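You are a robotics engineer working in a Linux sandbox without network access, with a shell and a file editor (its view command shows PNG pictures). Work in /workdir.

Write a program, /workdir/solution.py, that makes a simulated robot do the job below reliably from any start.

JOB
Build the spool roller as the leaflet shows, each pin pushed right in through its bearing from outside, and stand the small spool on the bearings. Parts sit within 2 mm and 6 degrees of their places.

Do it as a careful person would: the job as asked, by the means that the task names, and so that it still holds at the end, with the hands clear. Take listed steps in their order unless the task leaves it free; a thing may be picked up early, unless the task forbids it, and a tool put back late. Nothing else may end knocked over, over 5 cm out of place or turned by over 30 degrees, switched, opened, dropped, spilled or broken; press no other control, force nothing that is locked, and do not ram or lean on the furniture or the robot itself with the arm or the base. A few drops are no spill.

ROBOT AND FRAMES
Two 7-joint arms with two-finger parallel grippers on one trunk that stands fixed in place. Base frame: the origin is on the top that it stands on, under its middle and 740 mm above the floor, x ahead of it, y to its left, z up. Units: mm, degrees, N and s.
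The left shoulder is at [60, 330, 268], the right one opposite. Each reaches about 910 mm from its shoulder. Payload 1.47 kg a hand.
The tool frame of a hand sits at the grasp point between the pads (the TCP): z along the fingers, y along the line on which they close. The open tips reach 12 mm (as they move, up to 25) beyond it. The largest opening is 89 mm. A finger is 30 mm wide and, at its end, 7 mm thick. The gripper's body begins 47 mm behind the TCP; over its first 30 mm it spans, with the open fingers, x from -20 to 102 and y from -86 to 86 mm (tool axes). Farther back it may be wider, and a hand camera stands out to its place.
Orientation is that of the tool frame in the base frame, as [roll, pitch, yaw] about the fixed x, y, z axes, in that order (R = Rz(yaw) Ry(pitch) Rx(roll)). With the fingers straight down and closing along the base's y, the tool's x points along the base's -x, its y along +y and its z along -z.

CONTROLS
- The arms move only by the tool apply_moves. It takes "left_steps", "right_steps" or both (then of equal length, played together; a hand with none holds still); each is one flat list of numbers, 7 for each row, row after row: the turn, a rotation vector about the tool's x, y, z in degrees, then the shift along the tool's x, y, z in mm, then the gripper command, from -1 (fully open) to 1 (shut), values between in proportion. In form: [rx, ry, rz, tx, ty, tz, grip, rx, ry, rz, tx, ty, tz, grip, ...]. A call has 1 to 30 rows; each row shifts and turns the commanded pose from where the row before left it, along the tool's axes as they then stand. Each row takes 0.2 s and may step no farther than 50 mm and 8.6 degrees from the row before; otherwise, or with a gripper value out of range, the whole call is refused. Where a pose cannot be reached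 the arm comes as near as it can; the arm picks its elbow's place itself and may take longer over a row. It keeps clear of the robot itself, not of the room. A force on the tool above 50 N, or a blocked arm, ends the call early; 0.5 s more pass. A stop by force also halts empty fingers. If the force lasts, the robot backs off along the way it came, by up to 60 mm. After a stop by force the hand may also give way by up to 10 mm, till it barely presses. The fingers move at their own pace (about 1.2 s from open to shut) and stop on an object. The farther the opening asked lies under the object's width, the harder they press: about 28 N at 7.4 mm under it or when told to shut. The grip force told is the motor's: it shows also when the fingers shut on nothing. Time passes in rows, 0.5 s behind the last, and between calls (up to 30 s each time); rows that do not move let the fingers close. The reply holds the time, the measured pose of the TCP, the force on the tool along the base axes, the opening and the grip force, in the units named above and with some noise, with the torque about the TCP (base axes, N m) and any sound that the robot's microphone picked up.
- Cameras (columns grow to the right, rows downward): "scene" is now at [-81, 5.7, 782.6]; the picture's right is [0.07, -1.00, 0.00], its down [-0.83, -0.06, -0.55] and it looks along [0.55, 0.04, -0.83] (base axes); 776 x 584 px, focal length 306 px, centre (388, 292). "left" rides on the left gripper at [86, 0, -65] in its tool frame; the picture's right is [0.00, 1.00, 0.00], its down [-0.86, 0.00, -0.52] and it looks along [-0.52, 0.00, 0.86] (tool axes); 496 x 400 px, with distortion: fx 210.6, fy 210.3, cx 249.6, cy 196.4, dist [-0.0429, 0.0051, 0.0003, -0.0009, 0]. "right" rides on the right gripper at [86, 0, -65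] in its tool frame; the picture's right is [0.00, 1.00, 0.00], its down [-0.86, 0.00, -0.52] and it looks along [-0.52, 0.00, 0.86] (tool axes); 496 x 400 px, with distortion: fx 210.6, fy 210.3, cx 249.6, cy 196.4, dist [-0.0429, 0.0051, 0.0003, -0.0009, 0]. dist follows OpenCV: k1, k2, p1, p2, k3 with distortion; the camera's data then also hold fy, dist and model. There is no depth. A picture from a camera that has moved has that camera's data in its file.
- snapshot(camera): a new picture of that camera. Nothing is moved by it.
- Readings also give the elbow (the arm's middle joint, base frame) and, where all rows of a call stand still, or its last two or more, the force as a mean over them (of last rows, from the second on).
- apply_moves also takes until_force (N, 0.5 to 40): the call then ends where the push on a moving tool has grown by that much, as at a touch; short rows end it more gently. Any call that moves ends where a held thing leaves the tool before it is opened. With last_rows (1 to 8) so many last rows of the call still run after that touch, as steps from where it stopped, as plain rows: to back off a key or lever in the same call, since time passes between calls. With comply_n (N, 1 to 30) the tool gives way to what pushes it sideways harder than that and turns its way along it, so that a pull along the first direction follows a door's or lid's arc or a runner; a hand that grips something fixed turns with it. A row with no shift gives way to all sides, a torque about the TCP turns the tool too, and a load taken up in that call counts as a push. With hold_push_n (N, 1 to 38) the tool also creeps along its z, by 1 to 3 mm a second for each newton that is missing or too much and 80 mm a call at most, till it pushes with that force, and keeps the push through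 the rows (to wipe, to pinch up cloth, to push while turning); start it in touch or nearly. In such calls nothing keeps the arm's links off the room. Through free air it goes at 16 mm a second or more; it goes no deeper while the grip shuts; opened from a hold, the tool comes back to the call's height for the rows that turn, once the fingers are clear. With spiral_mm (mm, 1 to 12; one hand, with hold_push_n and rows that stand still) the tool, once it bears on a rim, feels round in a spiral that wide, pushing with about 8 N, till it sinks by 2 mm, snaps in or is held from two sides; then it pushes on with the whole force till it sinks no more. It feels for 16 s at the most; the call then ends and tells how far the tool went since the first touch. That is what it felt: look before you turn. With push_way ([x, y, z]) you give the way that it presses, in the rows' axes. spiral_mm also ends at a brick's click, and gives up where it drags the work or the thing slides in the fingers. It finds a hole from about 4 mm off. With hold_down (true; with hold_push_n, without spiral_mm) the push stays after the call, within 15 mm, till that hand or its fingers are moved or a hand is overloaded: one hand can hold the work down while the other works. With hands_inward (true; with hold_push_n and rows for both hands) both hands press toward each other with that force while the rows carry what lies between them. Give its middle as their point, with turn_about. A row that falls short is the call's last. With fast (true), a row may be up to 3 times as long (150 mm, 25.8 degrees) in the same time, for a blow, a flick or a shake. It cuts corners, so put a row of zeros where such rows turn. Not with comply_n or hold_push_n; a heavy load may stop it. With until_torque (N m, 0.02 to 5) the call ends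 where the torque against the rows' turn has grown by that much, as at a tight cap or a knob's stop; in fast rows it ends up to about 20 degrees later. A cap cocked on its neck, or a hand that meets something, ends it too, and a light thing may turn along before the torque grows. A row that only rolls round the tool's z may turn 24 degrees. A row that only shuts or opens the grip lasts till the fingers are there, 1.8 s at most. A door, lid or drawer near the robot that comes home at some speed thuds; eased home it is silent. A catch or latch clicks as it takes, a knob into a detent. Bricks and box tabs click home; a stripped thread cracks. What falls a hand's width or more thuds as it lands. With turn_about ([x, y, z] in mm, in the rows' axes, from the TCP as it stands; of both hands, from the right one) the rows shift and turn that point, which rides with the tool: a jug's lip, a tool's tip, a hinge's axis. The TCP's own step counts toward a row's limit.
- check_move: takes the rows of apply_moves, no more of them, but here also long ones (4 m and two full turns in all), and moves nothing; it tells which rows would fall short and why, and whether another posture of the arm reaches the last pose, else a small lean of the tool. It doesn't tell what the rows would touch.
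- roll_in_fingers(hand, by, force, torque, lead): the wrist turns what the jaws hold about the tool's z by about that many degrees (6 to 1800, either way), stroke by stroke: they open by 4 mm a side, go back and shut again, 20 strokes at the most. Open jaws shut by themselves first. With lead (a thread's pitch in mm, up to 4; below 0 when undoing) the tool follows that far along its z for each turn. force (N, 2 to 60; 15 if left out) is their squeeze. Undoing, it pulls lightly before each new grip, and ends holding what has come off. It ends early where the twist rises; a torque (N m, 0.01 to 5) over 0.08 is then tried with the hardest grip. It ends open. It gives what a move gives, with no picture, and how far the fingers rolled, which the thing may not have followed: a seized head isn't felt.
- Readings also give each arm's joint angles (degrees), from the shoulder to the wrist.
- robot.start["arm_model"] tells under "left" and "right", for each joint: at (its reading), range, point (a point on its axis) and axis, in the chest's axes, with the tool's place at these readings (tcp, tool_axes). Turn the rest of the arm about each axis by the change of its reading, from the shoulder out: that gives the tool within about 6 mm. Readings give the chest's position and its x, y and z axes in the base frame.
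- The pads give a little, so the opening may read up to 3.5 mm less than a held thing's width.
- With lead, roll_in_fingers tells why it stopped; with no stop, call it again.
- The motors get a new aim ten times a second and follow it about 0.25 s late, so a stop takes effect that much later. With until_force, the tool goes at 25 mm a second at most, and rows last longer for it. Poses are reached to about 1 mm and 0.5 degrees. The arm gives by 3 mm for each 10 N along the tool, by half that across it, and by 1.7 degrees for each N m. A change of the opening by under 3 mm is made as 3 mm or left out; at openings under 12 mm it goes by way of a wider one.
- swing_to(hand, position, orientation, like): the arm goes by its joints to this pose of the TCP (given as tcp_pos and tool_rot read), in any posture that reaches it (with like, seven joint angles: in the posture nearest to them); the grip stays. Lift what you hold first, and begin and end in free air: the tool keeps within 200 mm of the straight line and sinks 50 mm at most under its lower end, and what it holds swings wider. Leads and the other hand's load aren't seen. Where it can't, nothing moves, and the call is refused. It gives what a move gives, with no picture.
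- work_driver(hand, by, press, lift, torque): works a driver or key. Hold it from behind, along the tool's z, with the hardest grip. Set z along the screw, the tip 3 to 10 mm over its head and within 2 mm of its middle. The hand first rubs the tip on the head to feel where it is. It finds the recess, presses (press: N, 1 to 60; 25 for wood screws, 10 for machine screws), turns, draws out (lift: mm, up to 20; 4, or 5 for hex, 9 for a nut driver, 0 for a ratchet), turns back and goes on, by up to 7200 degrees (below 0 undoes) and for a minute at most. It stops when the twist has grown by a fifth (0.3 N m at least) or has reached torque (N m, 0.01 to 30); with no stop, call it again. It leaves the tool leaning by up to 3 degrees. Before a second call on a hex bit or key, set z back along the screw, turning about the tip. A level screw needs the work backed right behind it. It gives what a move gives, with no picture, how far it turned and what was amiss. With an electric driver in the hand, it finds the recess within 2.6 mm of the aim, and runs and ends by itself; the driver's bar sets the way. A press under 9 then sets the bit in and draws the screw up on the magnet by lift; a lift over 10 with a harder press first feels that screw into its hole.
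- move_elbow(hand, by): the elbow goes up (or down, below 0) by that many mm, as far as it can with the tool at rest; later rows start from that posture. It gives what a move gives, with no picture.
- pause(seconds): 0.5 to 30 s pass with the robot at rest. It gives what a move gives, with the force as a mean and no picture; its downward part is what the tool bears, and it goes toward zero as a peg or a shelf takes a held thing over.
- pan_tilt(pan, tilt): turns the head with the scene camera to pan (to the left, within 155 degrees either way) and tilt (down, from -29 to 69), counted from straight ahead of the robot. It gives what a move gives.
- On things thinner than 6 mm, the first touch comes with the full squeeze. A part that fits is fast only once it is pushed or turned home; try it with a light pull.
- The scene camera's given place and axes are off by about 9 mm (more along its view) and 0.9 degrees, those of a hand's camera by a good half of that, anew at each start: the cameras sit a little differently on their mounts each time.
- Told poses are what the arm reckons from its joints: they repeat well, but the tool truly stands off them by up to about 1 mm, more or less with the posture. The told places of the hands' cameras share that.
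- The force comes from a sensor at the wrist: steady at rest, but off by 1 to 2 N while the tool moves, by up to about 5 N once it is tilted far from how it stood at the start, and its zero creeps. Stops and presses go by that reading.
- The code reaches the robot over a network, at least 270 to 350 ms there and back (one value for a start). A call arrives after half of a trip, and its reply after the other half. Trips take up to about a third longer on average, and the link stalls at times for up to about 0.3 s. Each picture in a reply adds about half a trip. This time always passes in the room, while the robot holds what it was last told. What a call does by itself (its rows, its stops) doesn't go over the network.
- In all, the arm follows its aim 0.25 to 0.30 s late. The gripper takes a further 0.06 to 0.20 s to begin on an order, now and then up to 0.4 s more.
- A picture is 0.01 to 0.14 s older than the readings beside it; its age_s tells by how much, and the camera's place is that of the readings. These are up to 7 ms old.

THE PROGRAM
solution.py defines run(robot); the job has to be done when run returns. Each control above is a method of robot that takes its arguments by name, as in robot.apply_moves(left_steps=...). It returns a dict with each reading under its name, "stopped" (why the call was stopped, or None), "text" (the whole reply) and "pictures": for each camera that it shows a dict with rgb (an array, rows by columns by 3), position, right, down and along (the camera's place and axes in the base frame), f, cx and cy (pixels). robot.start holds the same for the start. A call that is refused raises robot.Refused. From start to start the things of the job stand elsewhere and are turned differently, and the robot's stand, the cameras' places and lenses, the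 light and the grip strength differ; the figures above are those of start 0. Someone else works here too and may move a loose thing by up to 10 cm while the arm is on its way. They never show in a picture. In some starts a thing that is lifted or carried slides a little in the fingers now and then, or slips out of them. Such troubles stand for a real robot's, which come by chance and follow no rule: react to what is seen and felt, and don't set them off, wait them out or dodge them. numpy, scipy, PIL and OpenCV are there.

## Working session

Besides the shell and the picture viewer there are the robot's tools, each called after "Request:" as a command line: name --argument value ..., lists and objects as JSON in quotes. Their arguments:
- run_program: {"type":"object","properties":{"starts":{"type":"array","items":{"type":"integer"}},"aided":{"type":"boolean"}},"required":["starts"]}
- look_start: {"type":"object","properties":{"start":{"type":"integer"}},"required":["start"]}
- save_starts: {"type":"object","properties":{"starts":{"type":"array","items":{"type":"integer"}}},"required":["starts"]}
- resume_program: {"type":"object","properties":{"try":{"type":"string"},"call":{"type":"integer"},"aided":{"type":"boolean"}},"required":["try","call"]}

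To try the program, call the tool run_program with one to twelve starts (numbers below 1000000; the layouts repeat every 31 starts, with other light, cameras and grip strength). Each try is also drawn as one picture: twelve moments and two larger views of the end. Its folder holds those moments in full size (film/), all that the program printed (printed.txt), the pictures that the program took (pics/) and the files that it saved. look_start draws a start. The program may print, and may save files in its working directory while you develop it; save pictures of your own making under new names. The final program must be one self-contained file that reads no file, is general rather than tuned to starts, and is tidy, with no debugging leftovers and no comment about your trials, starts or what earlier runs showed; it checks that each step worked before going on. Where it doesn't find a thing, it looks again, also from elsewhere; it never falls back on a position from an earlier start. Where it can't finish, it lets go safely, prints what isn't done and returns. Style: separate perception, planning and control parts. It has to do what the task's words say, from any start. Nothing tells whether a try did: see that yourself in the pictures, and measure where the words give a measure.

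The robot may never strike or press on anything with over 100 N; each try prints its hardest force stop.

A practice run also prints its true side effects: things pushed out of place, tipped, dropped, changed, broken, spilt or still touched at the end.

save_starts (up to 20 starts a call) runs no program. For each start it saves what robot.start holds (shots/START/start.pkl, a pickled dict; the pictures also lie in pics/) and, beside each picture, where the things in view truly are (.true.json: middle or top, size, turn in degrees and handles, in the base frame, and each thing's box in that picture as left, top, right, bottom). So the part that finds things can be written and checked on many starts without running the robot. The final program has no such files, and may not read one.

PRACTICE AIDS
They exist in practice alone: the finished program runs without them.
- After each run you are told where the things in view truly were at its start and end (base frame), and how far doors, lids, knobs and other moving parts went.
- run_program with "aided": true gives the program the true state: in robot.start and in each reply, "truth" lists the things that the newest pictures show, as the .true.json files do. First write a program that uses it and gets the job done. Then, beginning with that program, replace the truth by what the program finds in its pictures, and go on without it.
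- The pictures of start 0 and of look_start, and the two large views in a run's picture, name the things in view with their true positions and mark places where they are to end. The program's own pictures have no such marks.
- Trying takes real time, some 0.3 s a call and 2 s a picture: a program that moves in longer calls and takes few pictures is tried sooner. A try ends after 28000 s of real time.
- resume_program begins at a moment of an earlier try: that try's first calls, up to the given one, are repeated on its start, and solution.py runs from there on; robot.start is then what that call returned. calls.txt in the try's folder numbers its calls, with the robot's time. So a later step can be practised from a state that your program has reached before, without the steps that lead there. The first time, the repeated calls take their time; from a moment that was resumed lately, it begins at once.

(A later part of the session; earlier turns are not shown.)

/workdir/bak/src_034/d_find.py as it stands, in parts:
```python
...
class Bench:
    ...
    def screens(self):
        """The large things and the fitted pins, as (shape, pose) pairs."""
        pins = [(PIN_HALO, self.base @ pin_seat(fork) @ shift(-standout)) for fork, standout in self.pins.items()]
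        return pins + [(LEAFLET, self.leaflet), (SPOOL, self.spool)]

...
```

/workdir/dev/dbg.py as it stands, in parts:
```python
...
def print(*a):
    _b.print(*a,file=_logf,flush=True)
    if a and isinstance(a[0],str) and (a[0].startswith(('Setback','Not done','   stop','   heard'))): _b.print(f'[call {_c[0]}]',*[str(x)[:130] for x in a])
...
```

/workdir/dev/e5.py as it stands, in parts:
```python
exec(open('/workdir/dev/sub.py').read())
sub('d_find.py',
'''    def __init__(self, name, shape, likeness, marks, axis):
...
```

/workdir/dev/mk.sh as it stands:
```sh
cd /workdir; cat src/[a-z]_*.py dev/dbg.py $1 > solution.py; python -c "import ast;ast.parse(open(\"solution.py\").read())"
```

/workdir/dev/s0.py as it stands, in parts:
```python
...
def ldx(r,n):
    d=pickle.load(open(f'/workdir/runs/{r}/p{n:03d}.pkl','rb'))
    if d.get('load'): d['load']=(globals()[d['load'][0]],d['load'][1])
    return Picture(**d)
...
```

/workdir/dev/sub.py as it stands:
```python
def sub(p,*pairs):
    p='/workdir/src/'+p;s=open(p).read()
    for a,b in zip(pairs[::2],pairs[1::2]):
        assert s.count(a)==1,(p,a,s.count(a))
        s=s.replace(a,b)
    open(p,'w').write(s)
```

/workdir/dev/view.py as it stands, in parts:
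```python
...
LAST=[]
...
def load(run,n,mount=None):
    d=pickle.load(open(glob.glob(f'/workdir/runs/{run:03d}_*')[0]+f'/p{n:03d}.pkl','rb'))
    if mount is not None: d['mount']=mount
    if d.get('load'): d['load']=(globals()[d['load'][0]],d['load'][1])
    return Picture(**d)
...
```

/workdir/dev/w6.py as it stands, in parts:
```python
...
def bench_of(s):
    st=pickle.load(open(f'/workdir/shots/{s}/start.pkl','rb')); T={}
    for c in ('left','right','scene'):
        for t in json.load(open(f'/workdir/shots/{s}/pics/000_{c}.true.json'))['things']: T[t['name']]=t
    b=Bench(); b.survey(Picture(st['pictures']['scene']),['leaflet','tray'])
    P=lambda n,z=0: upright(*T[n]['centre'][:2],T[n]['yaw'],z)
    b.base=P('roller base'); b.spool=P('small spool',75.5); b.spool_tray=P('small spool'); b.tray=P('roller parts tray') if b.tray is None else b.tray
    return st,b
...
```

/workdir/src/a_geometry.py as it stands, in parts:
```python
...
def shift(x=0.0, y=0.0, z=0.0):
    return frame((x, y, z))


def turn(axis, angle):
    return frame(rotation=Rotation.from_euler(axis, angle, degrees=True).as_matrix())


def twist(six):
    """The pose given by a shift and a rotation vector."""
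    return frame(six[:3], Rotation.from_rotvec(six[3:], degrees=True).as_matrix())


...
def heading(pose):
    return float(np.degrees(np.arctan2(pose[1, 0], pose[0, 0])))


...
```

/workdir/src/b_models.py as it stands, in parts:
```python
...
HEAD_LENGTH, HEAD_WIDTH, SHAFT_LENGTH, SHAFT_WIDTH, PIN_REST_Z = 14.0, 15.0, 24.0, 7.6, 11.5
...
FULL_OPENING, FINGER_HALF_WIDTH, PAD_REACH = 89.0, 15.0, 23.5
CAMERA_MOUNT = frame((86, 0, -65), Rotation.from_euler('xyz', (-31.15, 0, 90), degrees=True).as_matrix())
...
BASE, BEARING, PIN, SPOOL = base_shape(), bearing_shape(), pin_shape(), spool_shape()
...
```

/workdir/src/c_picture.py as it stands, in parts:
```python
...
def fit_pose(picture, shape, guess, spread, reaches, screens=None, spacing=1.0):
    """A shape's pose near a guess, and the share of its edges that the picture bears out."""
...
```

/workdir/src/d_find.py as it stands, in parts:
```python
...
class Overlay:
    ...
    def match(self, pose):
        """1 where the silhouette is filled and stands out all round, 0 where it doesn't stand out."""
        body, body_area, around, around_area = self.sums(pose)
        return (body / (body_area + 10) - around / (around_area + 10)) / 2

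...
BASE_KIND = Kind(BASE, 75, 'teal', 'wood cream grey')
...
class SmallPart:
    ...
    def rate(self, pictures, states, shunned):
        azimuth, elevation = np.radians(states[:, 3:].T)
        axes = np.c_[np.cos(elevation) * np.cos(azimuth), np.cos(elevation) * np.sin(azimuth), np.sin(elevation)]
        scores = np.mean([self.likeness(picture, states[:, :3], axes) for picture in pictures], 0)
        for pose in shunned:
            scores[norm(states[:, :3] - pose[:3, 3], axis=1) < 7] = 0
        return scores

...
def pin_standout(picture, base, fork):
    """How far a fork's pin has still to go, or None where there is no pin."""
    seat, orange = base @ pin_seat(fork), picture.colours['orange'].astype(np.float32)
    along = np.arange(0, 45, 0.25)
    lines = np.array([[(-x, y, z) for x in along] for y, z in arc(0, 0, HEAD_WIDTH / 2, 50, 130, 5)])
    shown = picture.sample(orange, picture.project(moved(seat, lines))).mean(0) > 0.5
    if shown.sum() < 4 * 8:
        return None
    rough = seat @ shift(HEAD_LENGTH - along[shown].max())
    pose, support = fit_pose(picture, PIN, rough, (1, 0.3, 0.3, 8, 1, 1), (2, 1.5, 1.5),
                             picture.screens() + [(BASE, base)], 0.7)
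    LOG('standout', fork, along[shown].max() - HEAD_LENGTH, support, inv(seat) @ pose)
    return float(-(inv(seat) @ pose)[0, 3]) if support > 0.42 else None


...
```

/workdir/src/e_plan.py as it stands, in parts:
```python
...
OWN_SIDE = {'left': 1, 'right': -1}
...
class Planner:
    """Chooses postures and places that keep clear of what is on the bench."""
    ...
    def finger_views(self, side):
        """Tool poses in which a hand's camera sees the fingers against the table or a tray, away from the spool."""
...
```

```bash
cd /workdir && sed -n 300,600p src/g_job.py
```

```text
        bench, ways = self.bench, list(itertools.product(twists, both_ways(BASE_GRIP)))

        def path(angle, grip):
            there = upright(*goal[:2, 3], heading(bench.base), bench.base[2, 3] + 2)
            return ([shift(z=55) @ bench.base @ grip, bench.base @ grip]
                    + [there @ turn('z', angle * share) @ grip for share in np.linspace(0, 1, 5)])

        paths = [path(*way) for way in ways]
        free_first = sorted(('right', 'left'), key=lambda side: self.arms[side].load is not None)
        arm = self.pilot.alone(self.arms[self.planner.best_side(paths, 82, free_first)[0]])
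        if arm.load is not None:
            self.put_down(arm)
        angle, grip = ways[self.pilot.go(arm, paths, 82)]
        arm.set_opening(82)
        self.check_base(arm, 10)
        above, _, *stations = path(angle, grip)
        arm.move(above)
        self.grasp(arm, Hold(bench.base, grip, BASE_GRIP_WIDTH), 'base')
        try:
            arm.lift(2)
            for station in stations[::2]:
                if not arm.move(station, step=10, until_force=8):
                    raise Setback('the base met something')
            arm.lift(-2)
        finally:
            bench.base = arm.pose @ inv(grip)
            arm.set_opening(82)
        arm.lift(55)

    # The bearings ---------------------------------------------------------------------

    def fetch_bearing(self):
        """Takes a bearing, a stray one first; gives the arm that holds it."""
        self.view_tray()
        if len(self.bench.placed(BEARINGS)) < len(FORKS):
            return self.fetch_stray(BEARINGS, bearing_holds, OWN_SIDE)
        with self.taking(BEARINGS, min(self.bench.stock[BEARINGS])) as rough:
            paths = [[shift(z=height) @ place @ BEARING_GRIP for height in (50, 0)] for place in both_ways(rough)]
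            arm = self.pilot.alone(self.arms[self.planner.best_side(paths, 22)[0]])
            rough = both_ways(rough)[self.pilot.go(arm, paths, 22)]
            arm.set_opening(22)
            arm.move(shift(z=22) @ rough @ BEARING_GRIP, step=10, until_force=5)
            bearing = measure_pocketed_bearing(arm.look(), rough)
            if bearing is None:
                raise Setback('the bearing is not where it was')
            arm.load = BEARING, self.grasp(arm, Hold(bearing, BEARING_GRIP, BEARING_WIDTH), 'bearing')
        arm.lift(55, step=12)
        return arm

    def fit_bearing(self, fork):
        """Lowers a bearing into a fork's slot as far as the fingers allow, and lets it drop onto its seat."""
        arm, bench = self.holder() or self.fetch_bearing(), self.bench
        grip, entry = inv(arm.load[1]), CHEEK_TOP + BEARING_RADIUS - AXLE_Z
        stride, least_depth = (0.8, 1.5) if arm.opening > 2 * BEARING_WIDTH else (0.5, 6)

        def over(height, aside=0.0):
            return bench.base @ seat @ shift(0, aside, height) @ grip

        seats = both_ways(bearing_seat(fork))[::-fork[0]]
        paths = [[shift(z=height) @ bench.base @ seat @ grip for height in (50, 5)] for seat in seats]
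        seat = seats[self.pilot.go(arm, paths, arm.opening)]
        self.check_base(arm, 10)
        for aside in stride * np.array([0, 1, -1, 2, -2, 3, -3]):
            arm.steer(over(entry + 9), step=10, until_force=4)
            self.check_base(arm, 6)
            arm.steer(over(entry + 5, aside), step=2, until_force=4)
            arm.steer(over(entry + 1.5, aside), step=2, until_force=4)
            arm.steer(over(3, aside), step=2.5, until_force=3)
            LOG('bearing in', aside, inv(bench.base @ seat) @ arm.pose @ inv(grip))
            if arm.pose[2, 3] < over(entry - least_depth)[2, 3]:
                break
        else:
            arm.makeshift = True
            raise Setback('the bearing does not go into its slot')
        arm.move(shift(z=arm.pose[2, 3] - arm.aim[2, 3] + 0.7) @ arm.aim)
        bench.lost_at = over(0)[:3, 3]
        arm.release(arm.opening + 7)
        arm.lift(40)

    # The pins -------------------------------------------------------------------------

    def fit_next_pin(self):
        """Has a hand fit a pin on its own side of the base, or turns the base round where none can."""
        bench = self.bench
        vacant = {side: [fork for fork in FORKS if fork[1] == OWN_SIDE[side] and fork not in bench.pins]
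                  for side in OWN_SIDE}
        arm = self.holder() or self.fetch_pin([side for side in vacant if vacant[side]])
        if arm is None or not vacant[arm.side]:
            self.move_base(bench.base, (180, -180))
        else:
            self.fit_pin(arm, vacant[arm.side][0])

    def fetch_pin(self, wanted):
        """Takes a pin, a stray one first; gives the arm that holds it, or None where no wanted arm gets at one."""
        self.view_tray()
        if len(self.bench.placed(PINS)) < len(FORKS):
            return self.fetch_stray(PINS, pin_holds, wanted)
        side, index = self.planner.pick_pin(self.bench.stock[PINS], wanted)
        if side not in wanted:
            return None
        arm = self.pilot.alone(self.arms[side])
        with self.taking(PINS, index) as rough:
            self.pilot.go(arm, [[shift(z=height) @ rough @ PIN_GRIP for height in (65, 0)]], 30)
            arm.set_opening(30)
            arm.move(shift(z=24) @ rough @ PIN_GRIP, step=10, until_force=5)
            pin = racked_pin(arm.look(), rough)
            if pin is None:
                raise Setback('the pin is not where it was')
            arm.load = PIN, self.grasp(arm, Hold(pin, PIN_GRIP, HEAD_WIDTH), 'pin')
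        arm.lift(70, step=12)
        return arm

    def fit_pin(self, arm, fork):
        """Starts the held pin in its hole, takes the fingers behind its head and presses it home."""
        ready = self.bench.base @ pin_seat(fork) @ shift(-32) @ inv(arm.load[1])
        self.pilot.go(arm, [[shift(z=50) @ ready, ready]], 30)
        self.check_base(arm, 10)
        with self.backed(arm, fork) as standout:
            to_go = self.start_pin(arm, fork, standout)
            pin = arm.aim @ arm.load[1]
            self.bench.lost_at = pin[:3, 3]
            arm.release(26)
            arm.move(pin @ shift(-19) @ PIN_GRIP, step=8)
            arm.set_opening(0)
            self.press_pin(arm, fork, standout, max(to_go, 13), 25)

    def press_again(self, fork):
        self.allow(8, 'a pin does not go right in')
        if self.holder():
            self.put_down(self.holder())
        arm = self.pilot.alone(self.arms['left' if fork[1] == OWN_SIDE['left'] else 'right'])
        to_go = self.bench.pins[fork]
        ready = press_pose(self.bench.base, fork, HEAD_LENGTH + to_go + 6, PRESS_LEAN)
        self.pilot.go(arm, [[shift(z=50) @ ready, ready]], arm.opening)
        arm.set_opening(0)
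        self.check_base(arm, 10)
        with self.backed(arm, fork) as standout:
            if not arm.move(ready, step=8, until_force=4):
                raise Setback('the fingers met something behind the pin')
            self.press_pin(arm, fork, standout, to_go, 44)

    @contextmanager
    def backed(self, arm, fork):
        """Has the other hand back the base in line with a fork's pin; both hands draw back afterwards.

        Yields a function that tells, from both hands' poses, how far a point stands out of the fork."""
        bench, helper, opposite = self.bench, self.pilot.other(arm), (fork[0], -fork[1])
        head = HEAD_LENGTH + max(bench.pins[opposite], 0) if opposite in bench.pins else 0
        ready, against = (press_pose(bench.base, opposite, head + gap, BACKING_LEAN) for gap in (6, -0.5))
        outward = bench.base[:3, 1] * fork[1]
        self.pilot.go(helper, [[shift(z=50) @ ready, ready]], helper.opening)
        helper.set_opening(0)
        if not helper.move(ready, step=8, until_force=4):
            raise Setback('the backing fingers met something')
        helper.steer(against, step=2)

        def standout(point):
            return (point - helper.pose @ PRESS_EDGE)[:3, 3] @ outward - 2 * FORK_FACE_Y - head

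        try:
            yield standout
        finally:
            if arm.load is not None and standout(arm.pose @ arm.load[1]) < PIN_STARTED:
                arm.release(26)
            back = {arm: 30 if arm.load is not None and arm.pose[2, 3] < 70 else 7, helper: -7}
            move_together({hand: shift(*outward * way) @ hand.pose for hand, way in back.items()}, 8)
            move_together({hand: shift(z=55) @ hand.aim for hand in back}, 4)

    def start_pin(self, arm, fork, standout):
        """Feeds the pin through the outer cheek until it meets the tight fit; tells how far it has still to go."""
        def at(to_go, aside=0.0, up=0.0):
            return self.bench.base @ pin_seat(fork) @ shift(-to_go, aside, up + 0.6) @ inv(arm.load[1])

        if not arm.move(at(32), step=8, until_force=4):
            raise Setback('the pin met something beside the base')
        for aside, up in (0, 0), (0, 1.4), (0, -1.6), (1.5, 0), (-1.5, 0):
            arm.load = PIN, measure_held_pin(self.check_base(arm, 8), arm.load[1])
            arm.steer(at(28.5, aside, up), step=2)
            arm.steer(at(25.5, aside, up), step=2)
            arm.steer(at(4, aside, up), step=2.5, until_force=5)
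            LOG('pin in', aside, up, standout(arm.pose @ arm.load[1]), inv(at(0)) @ arm.pose,
                self.bench.base[:3, :3].T @ arm.reading('ft_force'))
            if standout(arm.pose @ arm.load[1]) < PIN_STARTED:
                arm.move(shift(*(arm.pose - arm.aim)[:3, 3]) @ arm.aim @ shift(2))
                return standout(arm.pose @ arm.load[1])
            arm.move(at(32), step=5)
        arm.makeshift = True
        raise Setback('the pin does not go into its hole')

    def press_pin(self, arm, fork, standout, to_go, least_force):
        """Both hands close in along the pin, each kept on its line, until it is home or the robot stops them."""
        base, helper, before = self.bench.base, self.pilot.other(arm), np.inf
        arm.move(press_pose(base, fork, HEAD_LENGTH + to_go + 4, PRESS_LEAN), step=5, until_force=6)
        for _ in range(40):
            force = max(norm(hand.reading('ft_force')) for hand in (arm, helper))
            left_over = standout(arm.pose @ PRESS_EDGE) - HEAD_LENGTH
            LOG('press', force, left_over, *[(inv(base) @ hand.pose @ PRESS_EDGE)[:3, 3].round(1) for hand in (arm, helper)], *[(base[:3, :3].T @ hand.reading('ft_force')).round() for hand in (arm, helper)])
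            if left_over < -6:
                raise Setback('the fingers are not on the pin')
            if force > least_force and before - 0.4 < left_over < -0.3:
                return
            before, stride, goals = left_over, np.clip(0.2 * (FORCE_LIMIT - force) - 0.3, 0.8, 3), {}
            for hand, side in (arm, fork[1]), (helper, -fork[1]):
                x, _, z = (inv(base) @ hand.pose @ PRESS_EDGE)[:3, 3]
                rise = 0.7 * (AXLE_Z - z) + 0.15 * hand.reading('ft_force')[2]
                goals[hand] = shift(*base[:3, :3] @ (0.5 * (fork[0] * FORK_X - x), -side * stride, rise)) @ hand.aim
            if not move_together(goals, 1):
                return

    # The spool ------------------------------------------------------------------------

    def fetch_spool(self):
        """Takes the spool by its flanges; gives the arm that holds it."""
        bench, grips, among = self.bench, both_ways(SPOOL_GRIP), self.planner.obstacles(spool=False)
        for _ in range(4):
            thought = bench.spool
            paths = [[shift(z=height) @ thought @ grip for height in (100, 0)] for grip in grips]
            side, _ = self.planner.best_side(paths, FULL_OPENING, self.pilot.busy_first(), among)
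            arm = self.pilot.alone(self.arms[side])
            grip = grips[self.pilot.go(arm, paths, FULL_OPENING, among)]
            arm.set_opening(FULL_OPENING)
            spool = SPOOL_KIND.locate(arm.look(), thought, [(LEAFLET, bench.leaflet)])
            if spool is None:
                self.survey(['spool'])
                continue
            bench.spool = spool
            if apart(spool, thought) < 8 and abs(wrap(heading(spool) - heading(thought))) < 8:
                break
        else:
            raise Setback('the spool is not seen well')
        if not arm.move(shift(z=60) @ spool @ grip, until_force=5):
            raise Setback('the fingers met something above the spool')
        arm.load = SPOOL, self.grasp(arm, Hold(spool, grip, SPOOL_WIDTH), 'spool')
        arm.lift(max(SPOOL_SEATED_Z + 45 - spool[2, 3], 30), step=10)
        return arm

    def stand_spool(self):
        """Lowers the spool between the tabs onto the bearings, and checks how it stands."""
        self.allow(6, 'the spool does not come to stand on the bearings')
        arm, bench = self.holder() or self.fetch_spool(), self.bench
        ways = [(aside, upright(0, 0, angle, SPOOL_SEATED_Z)) for aside in (100, -100) for angle in (0, 180)]
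        paths = [[bench.base @ shift(0, y, z) @ seat @ SPOOL_GRIP for y, z in ((aside, 45), (0, 45), (0, 0))]
                 for aside, seat in ways]
        aside, seat = ways[self.pilot.go(self.pilot.alone(arm), paths, arm.opening)]
        picture = self.check_base(arm, 25)
        held = measure_spool(picture, picture.tool @ arm.load[1], held=True)
        if held is not None:
            arm.load = SPOOL, inv(picture.tool) @ held
        seated = bench.base @ seat @ FINGERS_DOWN @ shift(*-arm.load[1][:3, 3])
        if not (arm.move(shift(z=45) @ seated, step=15, until_force=5)
                and arm.steer(shift(z=22) @ seated, step=5, until_force=3)):
            raise Setback('the spool met something above the roller')
        arm.steer(shift(z=-5) @ seated, step=2.5, until_force=3)
        LOG('spool down', inv(seated) @ arm.pose, arm.reading('ft_force'))
        if apart(arm.pose, seated) > 4:
            arm.lift(45, step=10)
            raise Setback('the spool does not come down onto the bearings')
        arm.release(70)
        bench.spool = bench.base @ seat
        arm.lift(80, step=15)
        arm.move(shift(*0.7 * aside * bench.base[:3, 1]) @ arm.aim)
        self.check_spool(arm.look(), seat)

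    def check_spool(self, picture, seat):
        bench = self.bench
        spool = measure_spool(picture, bench.spool, held=False)
        if spool is None:
            bench.unsure.add('spool')
            raise Setback('the spool is not where it was stood')
        bench.spool = spool
        bench.see_base(picture)
        off = inv(bench.base @ seat) @ spool
        LOG('spool', off)
        if norm(off[:3, 3]) > 2.5 or off[1, 1] < np.cos(np.radians(4)):
            raise Setback('the spool does not sit right')
        self.done = True


def run(robot):
    Job(robot).run()
```

```bash
cd /workdir && cat dev/s0.py dev/sub.py dev/v3.py dev/view.py dev/w6.py; grep -n "standout" runs/037_start56/log.txt | head -30
```

```text
exec(open('/workdir/dev/view.py').read())
def ldx(r,n):
    d=pickle.load(open(f'/workdir/runs/{r}/p{n:03d}.pkl','rb'))
    if d.get('load'): d['load']=(globals()[d['load'][0]],d['load'][1])
    return Picture(**d)
def cases(name,prefix='03[3-4]'):
    for r in sorted(glob.glob(f'/workdir/runs/{prefix}_*/shots.pkl')):
        r=r.split('/')[-2]; d=pickle.load(open(f'/workdir/runs/{r}/state.pkl','rb')); sh=pickle.load(open(f'/workdir/runs/{r}/shots.pkl','rb'))
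        b=Bench(); vars(b).update(d['bench'])
        T=[t for t in d['truth'] if t['name'] in('skate bearing','axle pin')]
        for k,t in enumerate(T):
            ps=[ldx(r,n) for n,tag in sh if tag==k]
            if ps and name in t['name']: yield r,b,t,ps
def crop(p,c,items=(),h=30,sc=4):
    u=p.project(np.array([c],float))[0]
    return draw(p,items,sc,[max(u[0]-h,0),max(u[1]-h,0),u[0]+h,u[1]+h])
if __name__=='__main__' and len(sys.argv)>1 and sys.argv[0].endswith('s0.py'):
    ims=[]
    for r,b,t,ps in cases(sys.argv[1]):
        print(r,t['centre'],t['yaw'],t['tilt']); ims+=[crop(p,t['centre']) for p in ps]
    mont(ims,8)
def sub(p,*pairs):
    p='/workdir/src/'+p;s=open(p).read()
    for a,b in zip(pairs[::2],pairs[1::2]):
        assert s.count(a)==1,(p,a,s.count(a))
        s=s.replace(a,b)
    open(p,'w').write(s)
exec(open('/workdir/dev/view.py').read())
ims=[]
for a in sys.argv[2:]:
    r,n=a.split(':')[:2]; d=pickle.load(open(f'/workdir/runs/{r}/p{int(n):03d}.pkl','rb'))
    im=d['data']['rgb'][...,::-1]
    if a.count(':')>1:
        x0,y0,x1,y1=map(int,a.split(':')[2].split(','));im=im[y0:y1,x0:x1]
    s=760/im.shape[1]*2/int(sys.argv[1])
    ims.append(cv2.resize(im,None,fx=s,fy=s,interpolation=cv2.INTER_CUBIC))
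mont(ims,int(sys.argv[1]))
import glob,sys,pickle
for _f in sorted(glob.glob('/workdir/src/[a-z]_*.py')): exec(open(_f).read())
def LOG(*a): LAST[:]=a
LAST=[]
np.set_printoptions(precision=2,suppress=True,linewidth=170)
def six(T): return np.r_[T[:3,3],rotation_vector(T)].round(2)
def load(run,n,mount=None):
    d=pickle.load(open(glob.glob(f'/workdir/runs/{run:03d}_*')[0]+f'/p{n:03d}.pkl','rb'))
    if mount is not None: d['mount']=mount
    if d.get('load'): d['load']=(globals()[d['load'][0]],d['load'][1])
    return Picture(**d)
def draw(p,items=(),sc=3,box=None,gamma=1):
    im=(255*(p.rgb[...,::-1]/255.)**gamma).astype(np.uint8)
    im=cv2.resize(im,None,fx=sc,fy=sc,interpolation=cv2.INTER_CUBIC);al=[]
    for k,(shape,T) in enumerate(items):
        P,_=shape.edge_points((inv(T)@p.pose)[:3,3],1.0);uv=p.project(moved(T,P));al.append(uv)
        for q in (uv+.5)*sc-.5: cv2.circle(im,tuple(int(x) for x in q*16),11,[(0,0,255),(255,0,255),(255,0,0),(0,255,0)][k%4],-1,cv2.LINE_AA,4)
    if box is None and al:
        uv=np.vstack(al);box=[*np.maximum(uv.min(0)-8,0),*(uv.max(0)+8)]
    if box is None: return im
    x0,y0,x1,y1=[int(b*sc) for b in box]
    return im[y0:y1,x0:x1]
def mont(ims,cols,f='/workdir/pics/m.png'):
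    h=max(i.shape[0] for i in ims); w=max(i.shape[1] for i in ims)
    ims=[cv2.copyMakeBorder(i,0,h-i.shape[0],0,w-i.shape[1],0) for i in ims]
    while len(ims)%cols: ims.append(ims[0]*0)
    cv2.imwrite(f,np.vstack([np.hstack(ims[i:i+cols]) for i in range(0,len(ims),cols)]))
def ld(run,n):
    if glob.glob(f'/workdir/runs/{run}'): run=glob.escape(run)+'/.'
    d=pickle.load(open(glob.glob(f'/workdir/runs/{run}*')[0]+f'/p{n:03d}.pkl','rb'))
    if d.get('load'): d['load']=(globals()[d['load'][0]],d['load'][1])
    return Picture(**d)
exec(open('/workdir/dev/view.py').read())
import json,time
def bench_of(s):
    st=pickle.load(open(f'/workdir/shots/{s}/start.pkl','rb')); T={}
    for c in ('left','right','scene'):
        for t in json.load(open(f'/workdir/shots/{s}/pics/000_{c}.true.json'))['things']: T[t['name']]=t
    b=Bench(); b.survey(Picture(st['pictures']['scene']),['leaflet','tray'])
    P=lambda n,z=0: upright(*T[n]['centre'][:2],T[n]['yaw'],z)
    b.base=P('roller base'); b.spool=P('small spool',75.5); b.spool_tray=P('small spool'); b.tray=P('roller parts tray') if b.tray is None else b.tray
    return st,b
if sys.argv[0].endswith('w6.py'):
  for s in map(int,sys.argv[1:]) if len(sys.argv)>1 else range(31):
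    try: st,b=bench_of(s)
    except Exception as e: print(s,'x',e); continue
    pl=Planner(st,b); t=time.time(); g,m=pl.work_pose(b.base)
    lev=max(FORK_X-(inv(g)@np.r_[pl.chains[sd].points[0],1])[0] for sd in OWN_SIDE)
    print(s,b.base[:2,3],'->',six(g)[[0,1,5]],f'merit {m:.0f} lever {lev:.0f} room {m+max(lev-STIFF_LEVER,0)/6:.0f} {time.time()-t:.1f}s',None if b.leaflet is None else six(b.leaflet)[[0,1,5]].round())
181:   [p34] standout (-1, -1) 4.00 0.81 [-4.31  0.1   0.05  1.75  0.8  -1.2 ]
208:   [p36] standout (-1, -1) -1.00 0.74 [ 0.07 -0.13 -0.1   4.06 -0.   -0.24]
254:   [p41] standout (-1, -1) 0.00 0.79 [ 0.12 -0.07 -0.11  8.43 -0.4   0.27]
255:   [p41] standout (1, -1) 4.00 0.85 [-3.89 -0.36 -0.06  4.63  0.41  0.28]
266:   [p42] standout (-1, -1) 0.25 0.88 [-0.01 -0.03 -0.04  9.4  -0.04 -0.42]
267:   [p42] standout (1, -1) 4.50 0.79 [-3.95 -0.33 -0.05  4.37  0.07  0.45]
278:   [p43] standout (-1, -1) 0.00 0.88 [-0.12  0.03 -0.14  9.46  0.16 -0.36]
279:   [p43] standout (1, -1) 4.25 0.80 [-3.93 -0.29 -0.04  4.33  0.08  0.43]
290:   [p44] standout (-1, -1) 0.50 0.88 [-0.01 -0.02 -0.05  9.18 -0.05 -0.42]
291:   [p44] standout (1, -1) 4.50 0.81 [-3.97 -0.31 -0.03  4.18  0.14  0.48]
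302:   [p45] standout (-1, -1) 0.25 0.88 [-0.02 -0.01 -0.04  9.41 -0.06 -0.37]
303:   [p45] standout (1, -1) 4.50 0.83 [-3.95 -0.31 -0.05  4.19  0.06  0.5 ]
314:   [p46] standout (-1, -1) 0.25 0.88 [ 0.03  0.   -0.03  9.41 -0.06 -0.36]
315:   [p46] standout (1, -1) 4.50 0.77 [-3.94 -0.29 -0.05  4.37  0.05  0.32]
326:   [p47] standout (-1, -1) -0.50 0.89 [-0.07  0.   -0.13  9.47  0.13 -0.39]
327:   [p47] standout (1, -1) 4.00 0.79 [-3.92 -0.26 -0.03  4.16  0.07  0.6 ]
338:   [p48] standout (-1, -1) -0.75 0.89 [-0.05 -0.04 -0.14  9.33  0.16 -0.54]
339:   [p48] standout (1, -1) -1.50 0.68 [-0.07 -0.22  0.02  4.05 -0.3   0.76]
364:   [p51] standout (-1, -1) 0.25 0.85 [-0.08 -0.1  -0.12  9.45 -0.06 -0.63]
365:   [p51] standout (1, -1) 4.50 0.80 [-3.94 -0.37 -0.05  3.79 -0.09  1.11]
```

```bash
cd /workdir && cp -r src bak/src_037b && cat > dev/e6b.py <<'EOF'
exec(open('/workdir/dev/sub.py').read())
sub('d_find.py',
"""    rough = seat @ shift(HEAD_LENGTH - along[shown].max())
    pose, support = fit_pose(picture, PIN, rough, (1, 0.3, 0.3, 8, 1, 1), (2, 1.5, 1.5),
                             picture.screens() + [(BASE, base)], 0.7)
""",
"""    fits = [fit_pose(picture, PIN, seat @ shift(-standout), (1, 0.3, 0.3, 8, 1, 1), (2, 1.5, 1.5),
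                     picture.screens() + [(BASE, base)], 0.7)
            for standout in (along[shown].max() - HEAD_LENGTH, 0, 2, 4, 6)]
    pose, support = max(fits, key=lambda fit: fit[1])
""")
EOF
python dev/e6b.py
cat > dev/st1.py <<'EOF'
exec(open('/workdir/dev/s0.py').read().split("if __name__")[0])
import re
for r in sys.argv[1:]:
    seen={}
    base=None
    for l in open(f'/workdir/runs/{r}/log.txt'):
        m=re.match(r'\s*\[p(\d+)\] BASE_KIND \S+ \S+ \[(.*)\]',l)
        if m: base=twist(np.array(m.group(2).split(),float))
        m=re.match(r'\s*\[p(\d+)\] standout \((.*)\) (\S+) (\S+) \[\s*(\S+)',l)
        if m:
            n=int(m.group(1)); fork=eval(m.group(2))
            b=base if abs(heading(base))<=90 else base@turn('z',180)
            LAST[:]=[]
            s=pin_standout(ldx(r,n),b,fork)
            old=-float(m.group(5))
            flag='' if s is not None and abs(s-old)<0.4 else '   <<<<<'
            print(r,n,fork,f'old {old:.2f} ({m.group(4)}) new',None if s is None else round(s,2),round(LAST[3],2) if LAST else None,flag)
EOF
python dev/st1.py 037_start46 037_start47 037_start48 037_start50 037_start51 037_start54 037_start56 037_start58 037_start53 > /tmp/st1.txt; grep -c . /tmp/st1.txt; grep '<<<' /tmp/st1.txt; awk '{print $9}' /tmp/st1.txt | sort -n | tr '\n' ' '
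```

```text
101
037_start51 44 (1, 1) old -1.54 (0.72) new 0.07 0.93    <<<<<
037_start56 48 (1, -1) old 0.07 (0.68) new 3.92 0.81    <<<<<
-0.13 -0.1 -0.09 -0.07 -0.07 -0.04 -0.04 -0.03 -0.03 -0.01 -0.01 -0.01 -0.0 -0.0 0.01 0.01 0.01 0.01 0.03 0.04 0.04 0.05 0.05 0.05 0.07 0.07 0.07 0.08 0.08 0.08 0.09 0.09 0.09 0.09 0.09 0.09 0.1 0.1 0.1 0.1 0.11 0.11 0.12 0.12 0.13 0.13 0.13 0.13 0.14 0.14 0.15 0.15 0.15 0.15 0.16 0.17 0.17 0.19 0.19 0.19 0.2 0.2 0.21 0.21 0.21 0.22 0.22 0.23 0.23 0.24 0.24 0.27 0.28 0.28 0.28 0.32 0.37 0.42 0.61 0.65 0.66 0.69 0.73 0.73 0.78 0.84 0.84 0.9 0.91 0.94 1.13 3.88 3.91 3.92 3.92 3.94 3.94 3.95 3.96 3.97 4.32 
```

```bash
cd /workdir && cat > dev/fv.py <<'EOF'
exec(open('/workdir/dev/w6.py').read().split("if sys.argv[0]")[0])
for s in range(0,31):
    try: st,b=bench_of(s)
    except Exception as e: print(s,'x',e); continue
    if b.leaflet is None: print(s,'no leaflet'); continue
    pl=Planner(st,b)
    out=[]
    for side in OWN_SIDE:
        P=pl.finger_views(side)
        out.append(pl.rate(side,[[p] for p in P],FULL_OPENING)[0].max(1).round())
    print(s,*out)
P=pl.finger_views('left')[1]; print(P.round(2)); print((P@CAMERA_MOUNT).round(2))
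EOF
python dev/fv.py
```

```text
0 [30. 26. 30. 30. 30. 28. 23. 27.] [30. 30. 30. 30. 30. 30. 30. 30.]
1 [30. 30. 30. 30. 30. 30. 30. 30.] [30. 30. 30. 30. 27. 30. 30. 30.]
2 [30. 30. 30. 30. 30. 30. 30. 28.] [30. 29. 30. 30. 30. 30. 30. 29.]
3 [30. 30. 30. 30. 30. 30. 30. 30.] [30. 29. 25. 30. 30. 30. 30. 30.]
4 [30. 30. 30. 30. 30. 30. 30. 30.] [30. 30. 22. 30. 30. 28. 29. 27.]
5 [30. 30. 30. 30. 30. 30. 30. 30.] [19. 25. 22. 24. 19. 22. 23. 25.]
6 [30. 30. 30. 30. 30. 28. 30. 28.] [30. 30. 30. 30. 30. 30. 30. 30.]
7 [30. 30. 30. 30. 30. 30. 30. 30.] [30. 30. 30. 30. 30. 30. 30. 30.]
8 [30. 30. 30. 30. 30. 30. 30. 30.] [26. 26. 25. 30. 30. 30. 30. 26.]
9 [30. 30. 30. 30. 30. 30. 30. 30.] [30. 30. 30. 30. 30. 30. 30. 30.]
10 [30. 30. 30. 30. 30. 30. 30. 30.] [30. 30. 30. 30. 30. 30. 30. 29.]
11 x 'roller base'
12 [30. 30. 30. 30. 30. 30. 30. 30.] [30. 30. 30. 30. 30. 30. 30. 30.]
13 [30. 30. 30. 30. 30. 30. 30. 30.] [24. 30. 30. 30. 22. 30. 30. 30.]
14 [30. 30. 30. 30. 30. 30. 30. 29.] [30. 30. 30. 30. 30. 30. 30. 30.]
15 [30. 30. 30. 30. 30. 30. 30. 30.] [30. 30. 30. 30. 26. 25. 29. 30.]
16 [30. 30. 30. 30. 30. 30. 30. 28.] [21. 30. 25. 30. 24. 25. 30. 30.]
17 [30. 30. 30. 30. 30. 30. 30. 30.] [19. 25. 22. 30. 30. 26. 29. 30.]
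18 [30. 30. 30. 30. 30. 30. 30. 28.] [30. 30. 30. 30. 30. 30. 30. 30.]
19 [30. 30. 30. 30. 30. 30. 30. 30.] [30. 29. 25. 30. 30. 30. 30. 30.]
20 [30. 30. 30. 30. 30. 30. 30. 30.] [24. 30. 25. 30. 30. 23. 30. 30.]
21 [30. 30. 30. 30. 30. 30. 30. 30.] [24. 30. 30. 30. 30. 30. 30. 30.]
22 [30. 30. 30. 30. 30. 30. 30. 30.] [21. 20. 30. 30. 30. 25. 29. 24.]
23 [30. 30. 30. 30. 30. 30. 30. 30.] [24. 26. 23. 25. 30. 25. 30. 28.]
24 [30. 30. 30. 30. 30. 30. 30. 30.] [24. 30. 30. 30. 30. 27. 30. 30.]
25 [30. 30. 30. 30. 30. 30. 30. 30.] [30. 30. 25. 29. 30. 30. 29. 30.]
26 [30. 30. 30. 30. 30. 30. 30. 30.] [30. 24. 25. 30. 30. 30. 30. 30.]
27 [30. 30. 30. 30. 30. 30. 30. 30.] [30. 29. 25. 30. 30. 30. 29. 30.]
28 [30. 30. 30. 30. 30. 30. 30. 30.] [30. 30. 30. 30. 30. 30. 30. 30.]
29 [30. 30. 30. 30. 30. 30. 30. 29.] [30. 30. 30. 30. 27. 30. 30. 30.]
30 [30. 30. 30. 30. 30. 30. 30. 30.] [24. 30. 25. 30. 30. 30. 30. 27.]
[[   0.71   -0.      0.71  540.  ]
 [   0.     -1.     -0.   -100.  ]
 [   0.71    0.     -0.71  130.  ]
 [   0.      0.      0.      1.  ]]
[[   0.     -0.97    0.24  554.85]
 [  -1.     -0.     -0.   -100.  ]
 [   0.     -0.24   -0.97  236.77]
 [   0.      0.      0.      1.  ]]
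```

```bash
cd /workdir && sh dev/mk.sh; ls shots | sort -n | tr '\n' ' '; ls shots/11/pics; cat shots/11/pics/000_scene.true.json | head -60
```

```text
0 1 2 3 4 5 6 7 8 9 10 11 12 13 14 15 16 17 18 19 20 21 22 23 24 25 26 27 28 29 30 42 73 104 000_left.json
000_left.png
000_left.true.json
000_right.json
000_right.png
000_right.true.json
000_scene.json
000_scene.png
000_scene.true.json
{"time_s": 0.0, "things": [{"name": "skate bearing", "centre": [139.0, -165.0, 21.0], "size": [22.0, 22.0, 7.0], "yaw": 45.0, "tilt": 90, "foot_top_z": [10.0, 32.0], "box": [458, 379, 466, 388]}, {"name": "axle pin", "centre": [206.0, -233.0, 11.0], "size": [15.0, 15.0, 38.0], "yaw": 45.0, "tilt": 90, "foot_top_z": [4.0, 19.0], "box": [477, 356, 489, 368]}, {"name": "skate bearing", "centre": [178.0, -126.0, 21.0], "size": [22.0, 22.0, 7.0], "yaw": 45.0, "tilt": 90, "foot_top_z": [10.0, 32.0], "box": [442, 363, 449, 371]}, {"name": "axle pin", "centre": [245.0, -193.0, 11.0], "size": [15.0, 15.0, 38.0], "yaw": 45.0, "tilt": 90, "foot_top_z": [4.0, 19.0], "box": [462, 341, 473, 353]}, {"name": "skate bearing", "centre": [218.0, -86.0, 21.0], "size": [22.0, 22.0, 7.0], "yaw": 45.0, "tilt": 90, "foot_top_z": [10.0, 32.0], "box": [427, 348, 434, 356]}, {"name": "axle pin", "centre": [278.0, -146.0, 11.0], "size": [15.0, 15.0, 38.0], "yaw": 45.0, "tilt": 90, "foot_top_z": [4.0, 19.0], "box": [445, 329, 457, 339]}, {"name": "skate bearing", "centre": [257.0, -47.0, 21.0], "size": [22.0, 22.0, 7.0], "yaw": 45.0, "tilt": 90, "foot_top_z": [10.0, 32.0], "box": [412, 334, 419, 342]}, {"name": "axle pin", "centre": [318.0, -107.0, 11.0], "size": [15.0, 15.0, 38.0], "yaw": 45.0, "tilt": 90, "foot_top_z": [4.0, 19.0], "box": [431, 316, 442, 326]}, {"name": "small spool", "centre": [617.0, 252.0, 76.0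], "size": [140.0, 140.0, 46.0], "yaw": 67.0, "tilt": 90, "foot_top_z": [6.0, 146.0], "box": [307, 206, 351, 247]}, {"name": "leaflet", "centre": [507.0, -38.0, 76.0], "size": [420.0, 193.0, 265.0], "yaw": 136.0, "tilt": 99, "foot_top_z": [-40.0, 192.0], "box": [332, 180, 482, 335]}, {"name": "small spool tray", "centre": [617.0, 252.0, 8.0], "size": [200.0, 160.0, 15.0], "yaw": 67.0, "tilt": 0, "foot_top_z": [0.0, 15.0], "box": [296, 230, 355, 264]}, {"name": "roller parts tray", "centre": [233.0, -141.0, 9.0], "size": [260.0, 200.0, 19.0], "yaw": 45.0, "tilt": 0, "foot_top_z": [0.0, 19.0], "box": [392, 300, 510, 412]}]}
```

Request:
look_start --start 11

```text
time_s: 0.0
left_tcp_pos: [533.8, 17.2, 287.1]
left_tool_rot: [-180.0, 0.1, -179.9]
left_ft_force: [0.0, 0.0, 0.0]
left_torque: [0.0, 0.0, 0.0]
left_opening: 88.9
left_gripper_force: 0.0
left_joint angles: [13.5, 19.4, 24.8, 84.1, -8.3, 78.2, -141.2]
left_elbow: [193.1, 275.0, 528.0]
right_tcp_pos: [349.2, -303.5, 340.8]
right_tool_rot: [-180.0, -0.1, -180.0]
right_ft_force: [0.0, 0.0, 0.0]
right_torque: [0.0, 0.0, 0.0]
right_opening: 88.9
right_gripper_force: 0.0
right_joint angles: [59.9, -48.5, -33.7, 129.1, -24.6, 93.8, -145.8]
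right_elbow: [-10.0, -508.9, 494.9]
chest position: [0.1, 0.0, 268.0]
chest axes: [[1.0, 0.0002, 0.0], [-0.0002, 1.0, 0.0], [0.0, 0.0, 1.0]]
head pan, tilt: [3.9, 57.2]
pictures: runs/038_start11/pics/000_scene.png, runs/038_start11/pics/000_right.png, runs/038_start11/pics/000_left.png
```

```bash
cd /workdir && python -c "
import cv2,numpy as np
a=cv2.imread('runs/038_start11/pics/000_scene.png');a=cv2.resize(a[130:450,230:600],None,fx=3,fy=3,interpolation=cv2.INTER_CUBIC)
b=cv2.imread('runs/038_start11/pics/000_left.png');c=cv2.imread('runs/038_start11/pics/000_right.png')
r=np.vstack([b,c]);r=cv2.copyMakeBorder(r,0,a.shape[0]-r.shape[0],0,0,0)
cv2.imwrite('pics/m.png',np.hstack([a,r]))"; for s in 11 42 73 104; do python - <<EOF
import json
T={}
for c in ('left','right','scene'):
    for t in json.load(open(f'/workdir/shots/$s/pics/000_{c}.true.json'))['things']: T[t['name']]=t
print($s,{k:(v['centre'],v['yaw'],v['tilt'],v['foot_top_z']) for k,v in T.items() if k in('leaflet','roller base')})
EOF
done
```

```text
11 {'leaflet': ([507.0, -38.0, 76.0], 136.0, 99, [-40.0, 192.0])}
42 {'leaflet': ([508.0, -33.0, 76.0], 135.0, 99, [-40.0, 191.0])}
73 {'leaflet': ([508.0, -33.0, 76.0], 135.0, 99, [-40.0, 191.0])}
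104 {'leaflet': ([507.0, -38.0, 76.0], 136.0, 99, [-40.0, 192.0])}
```

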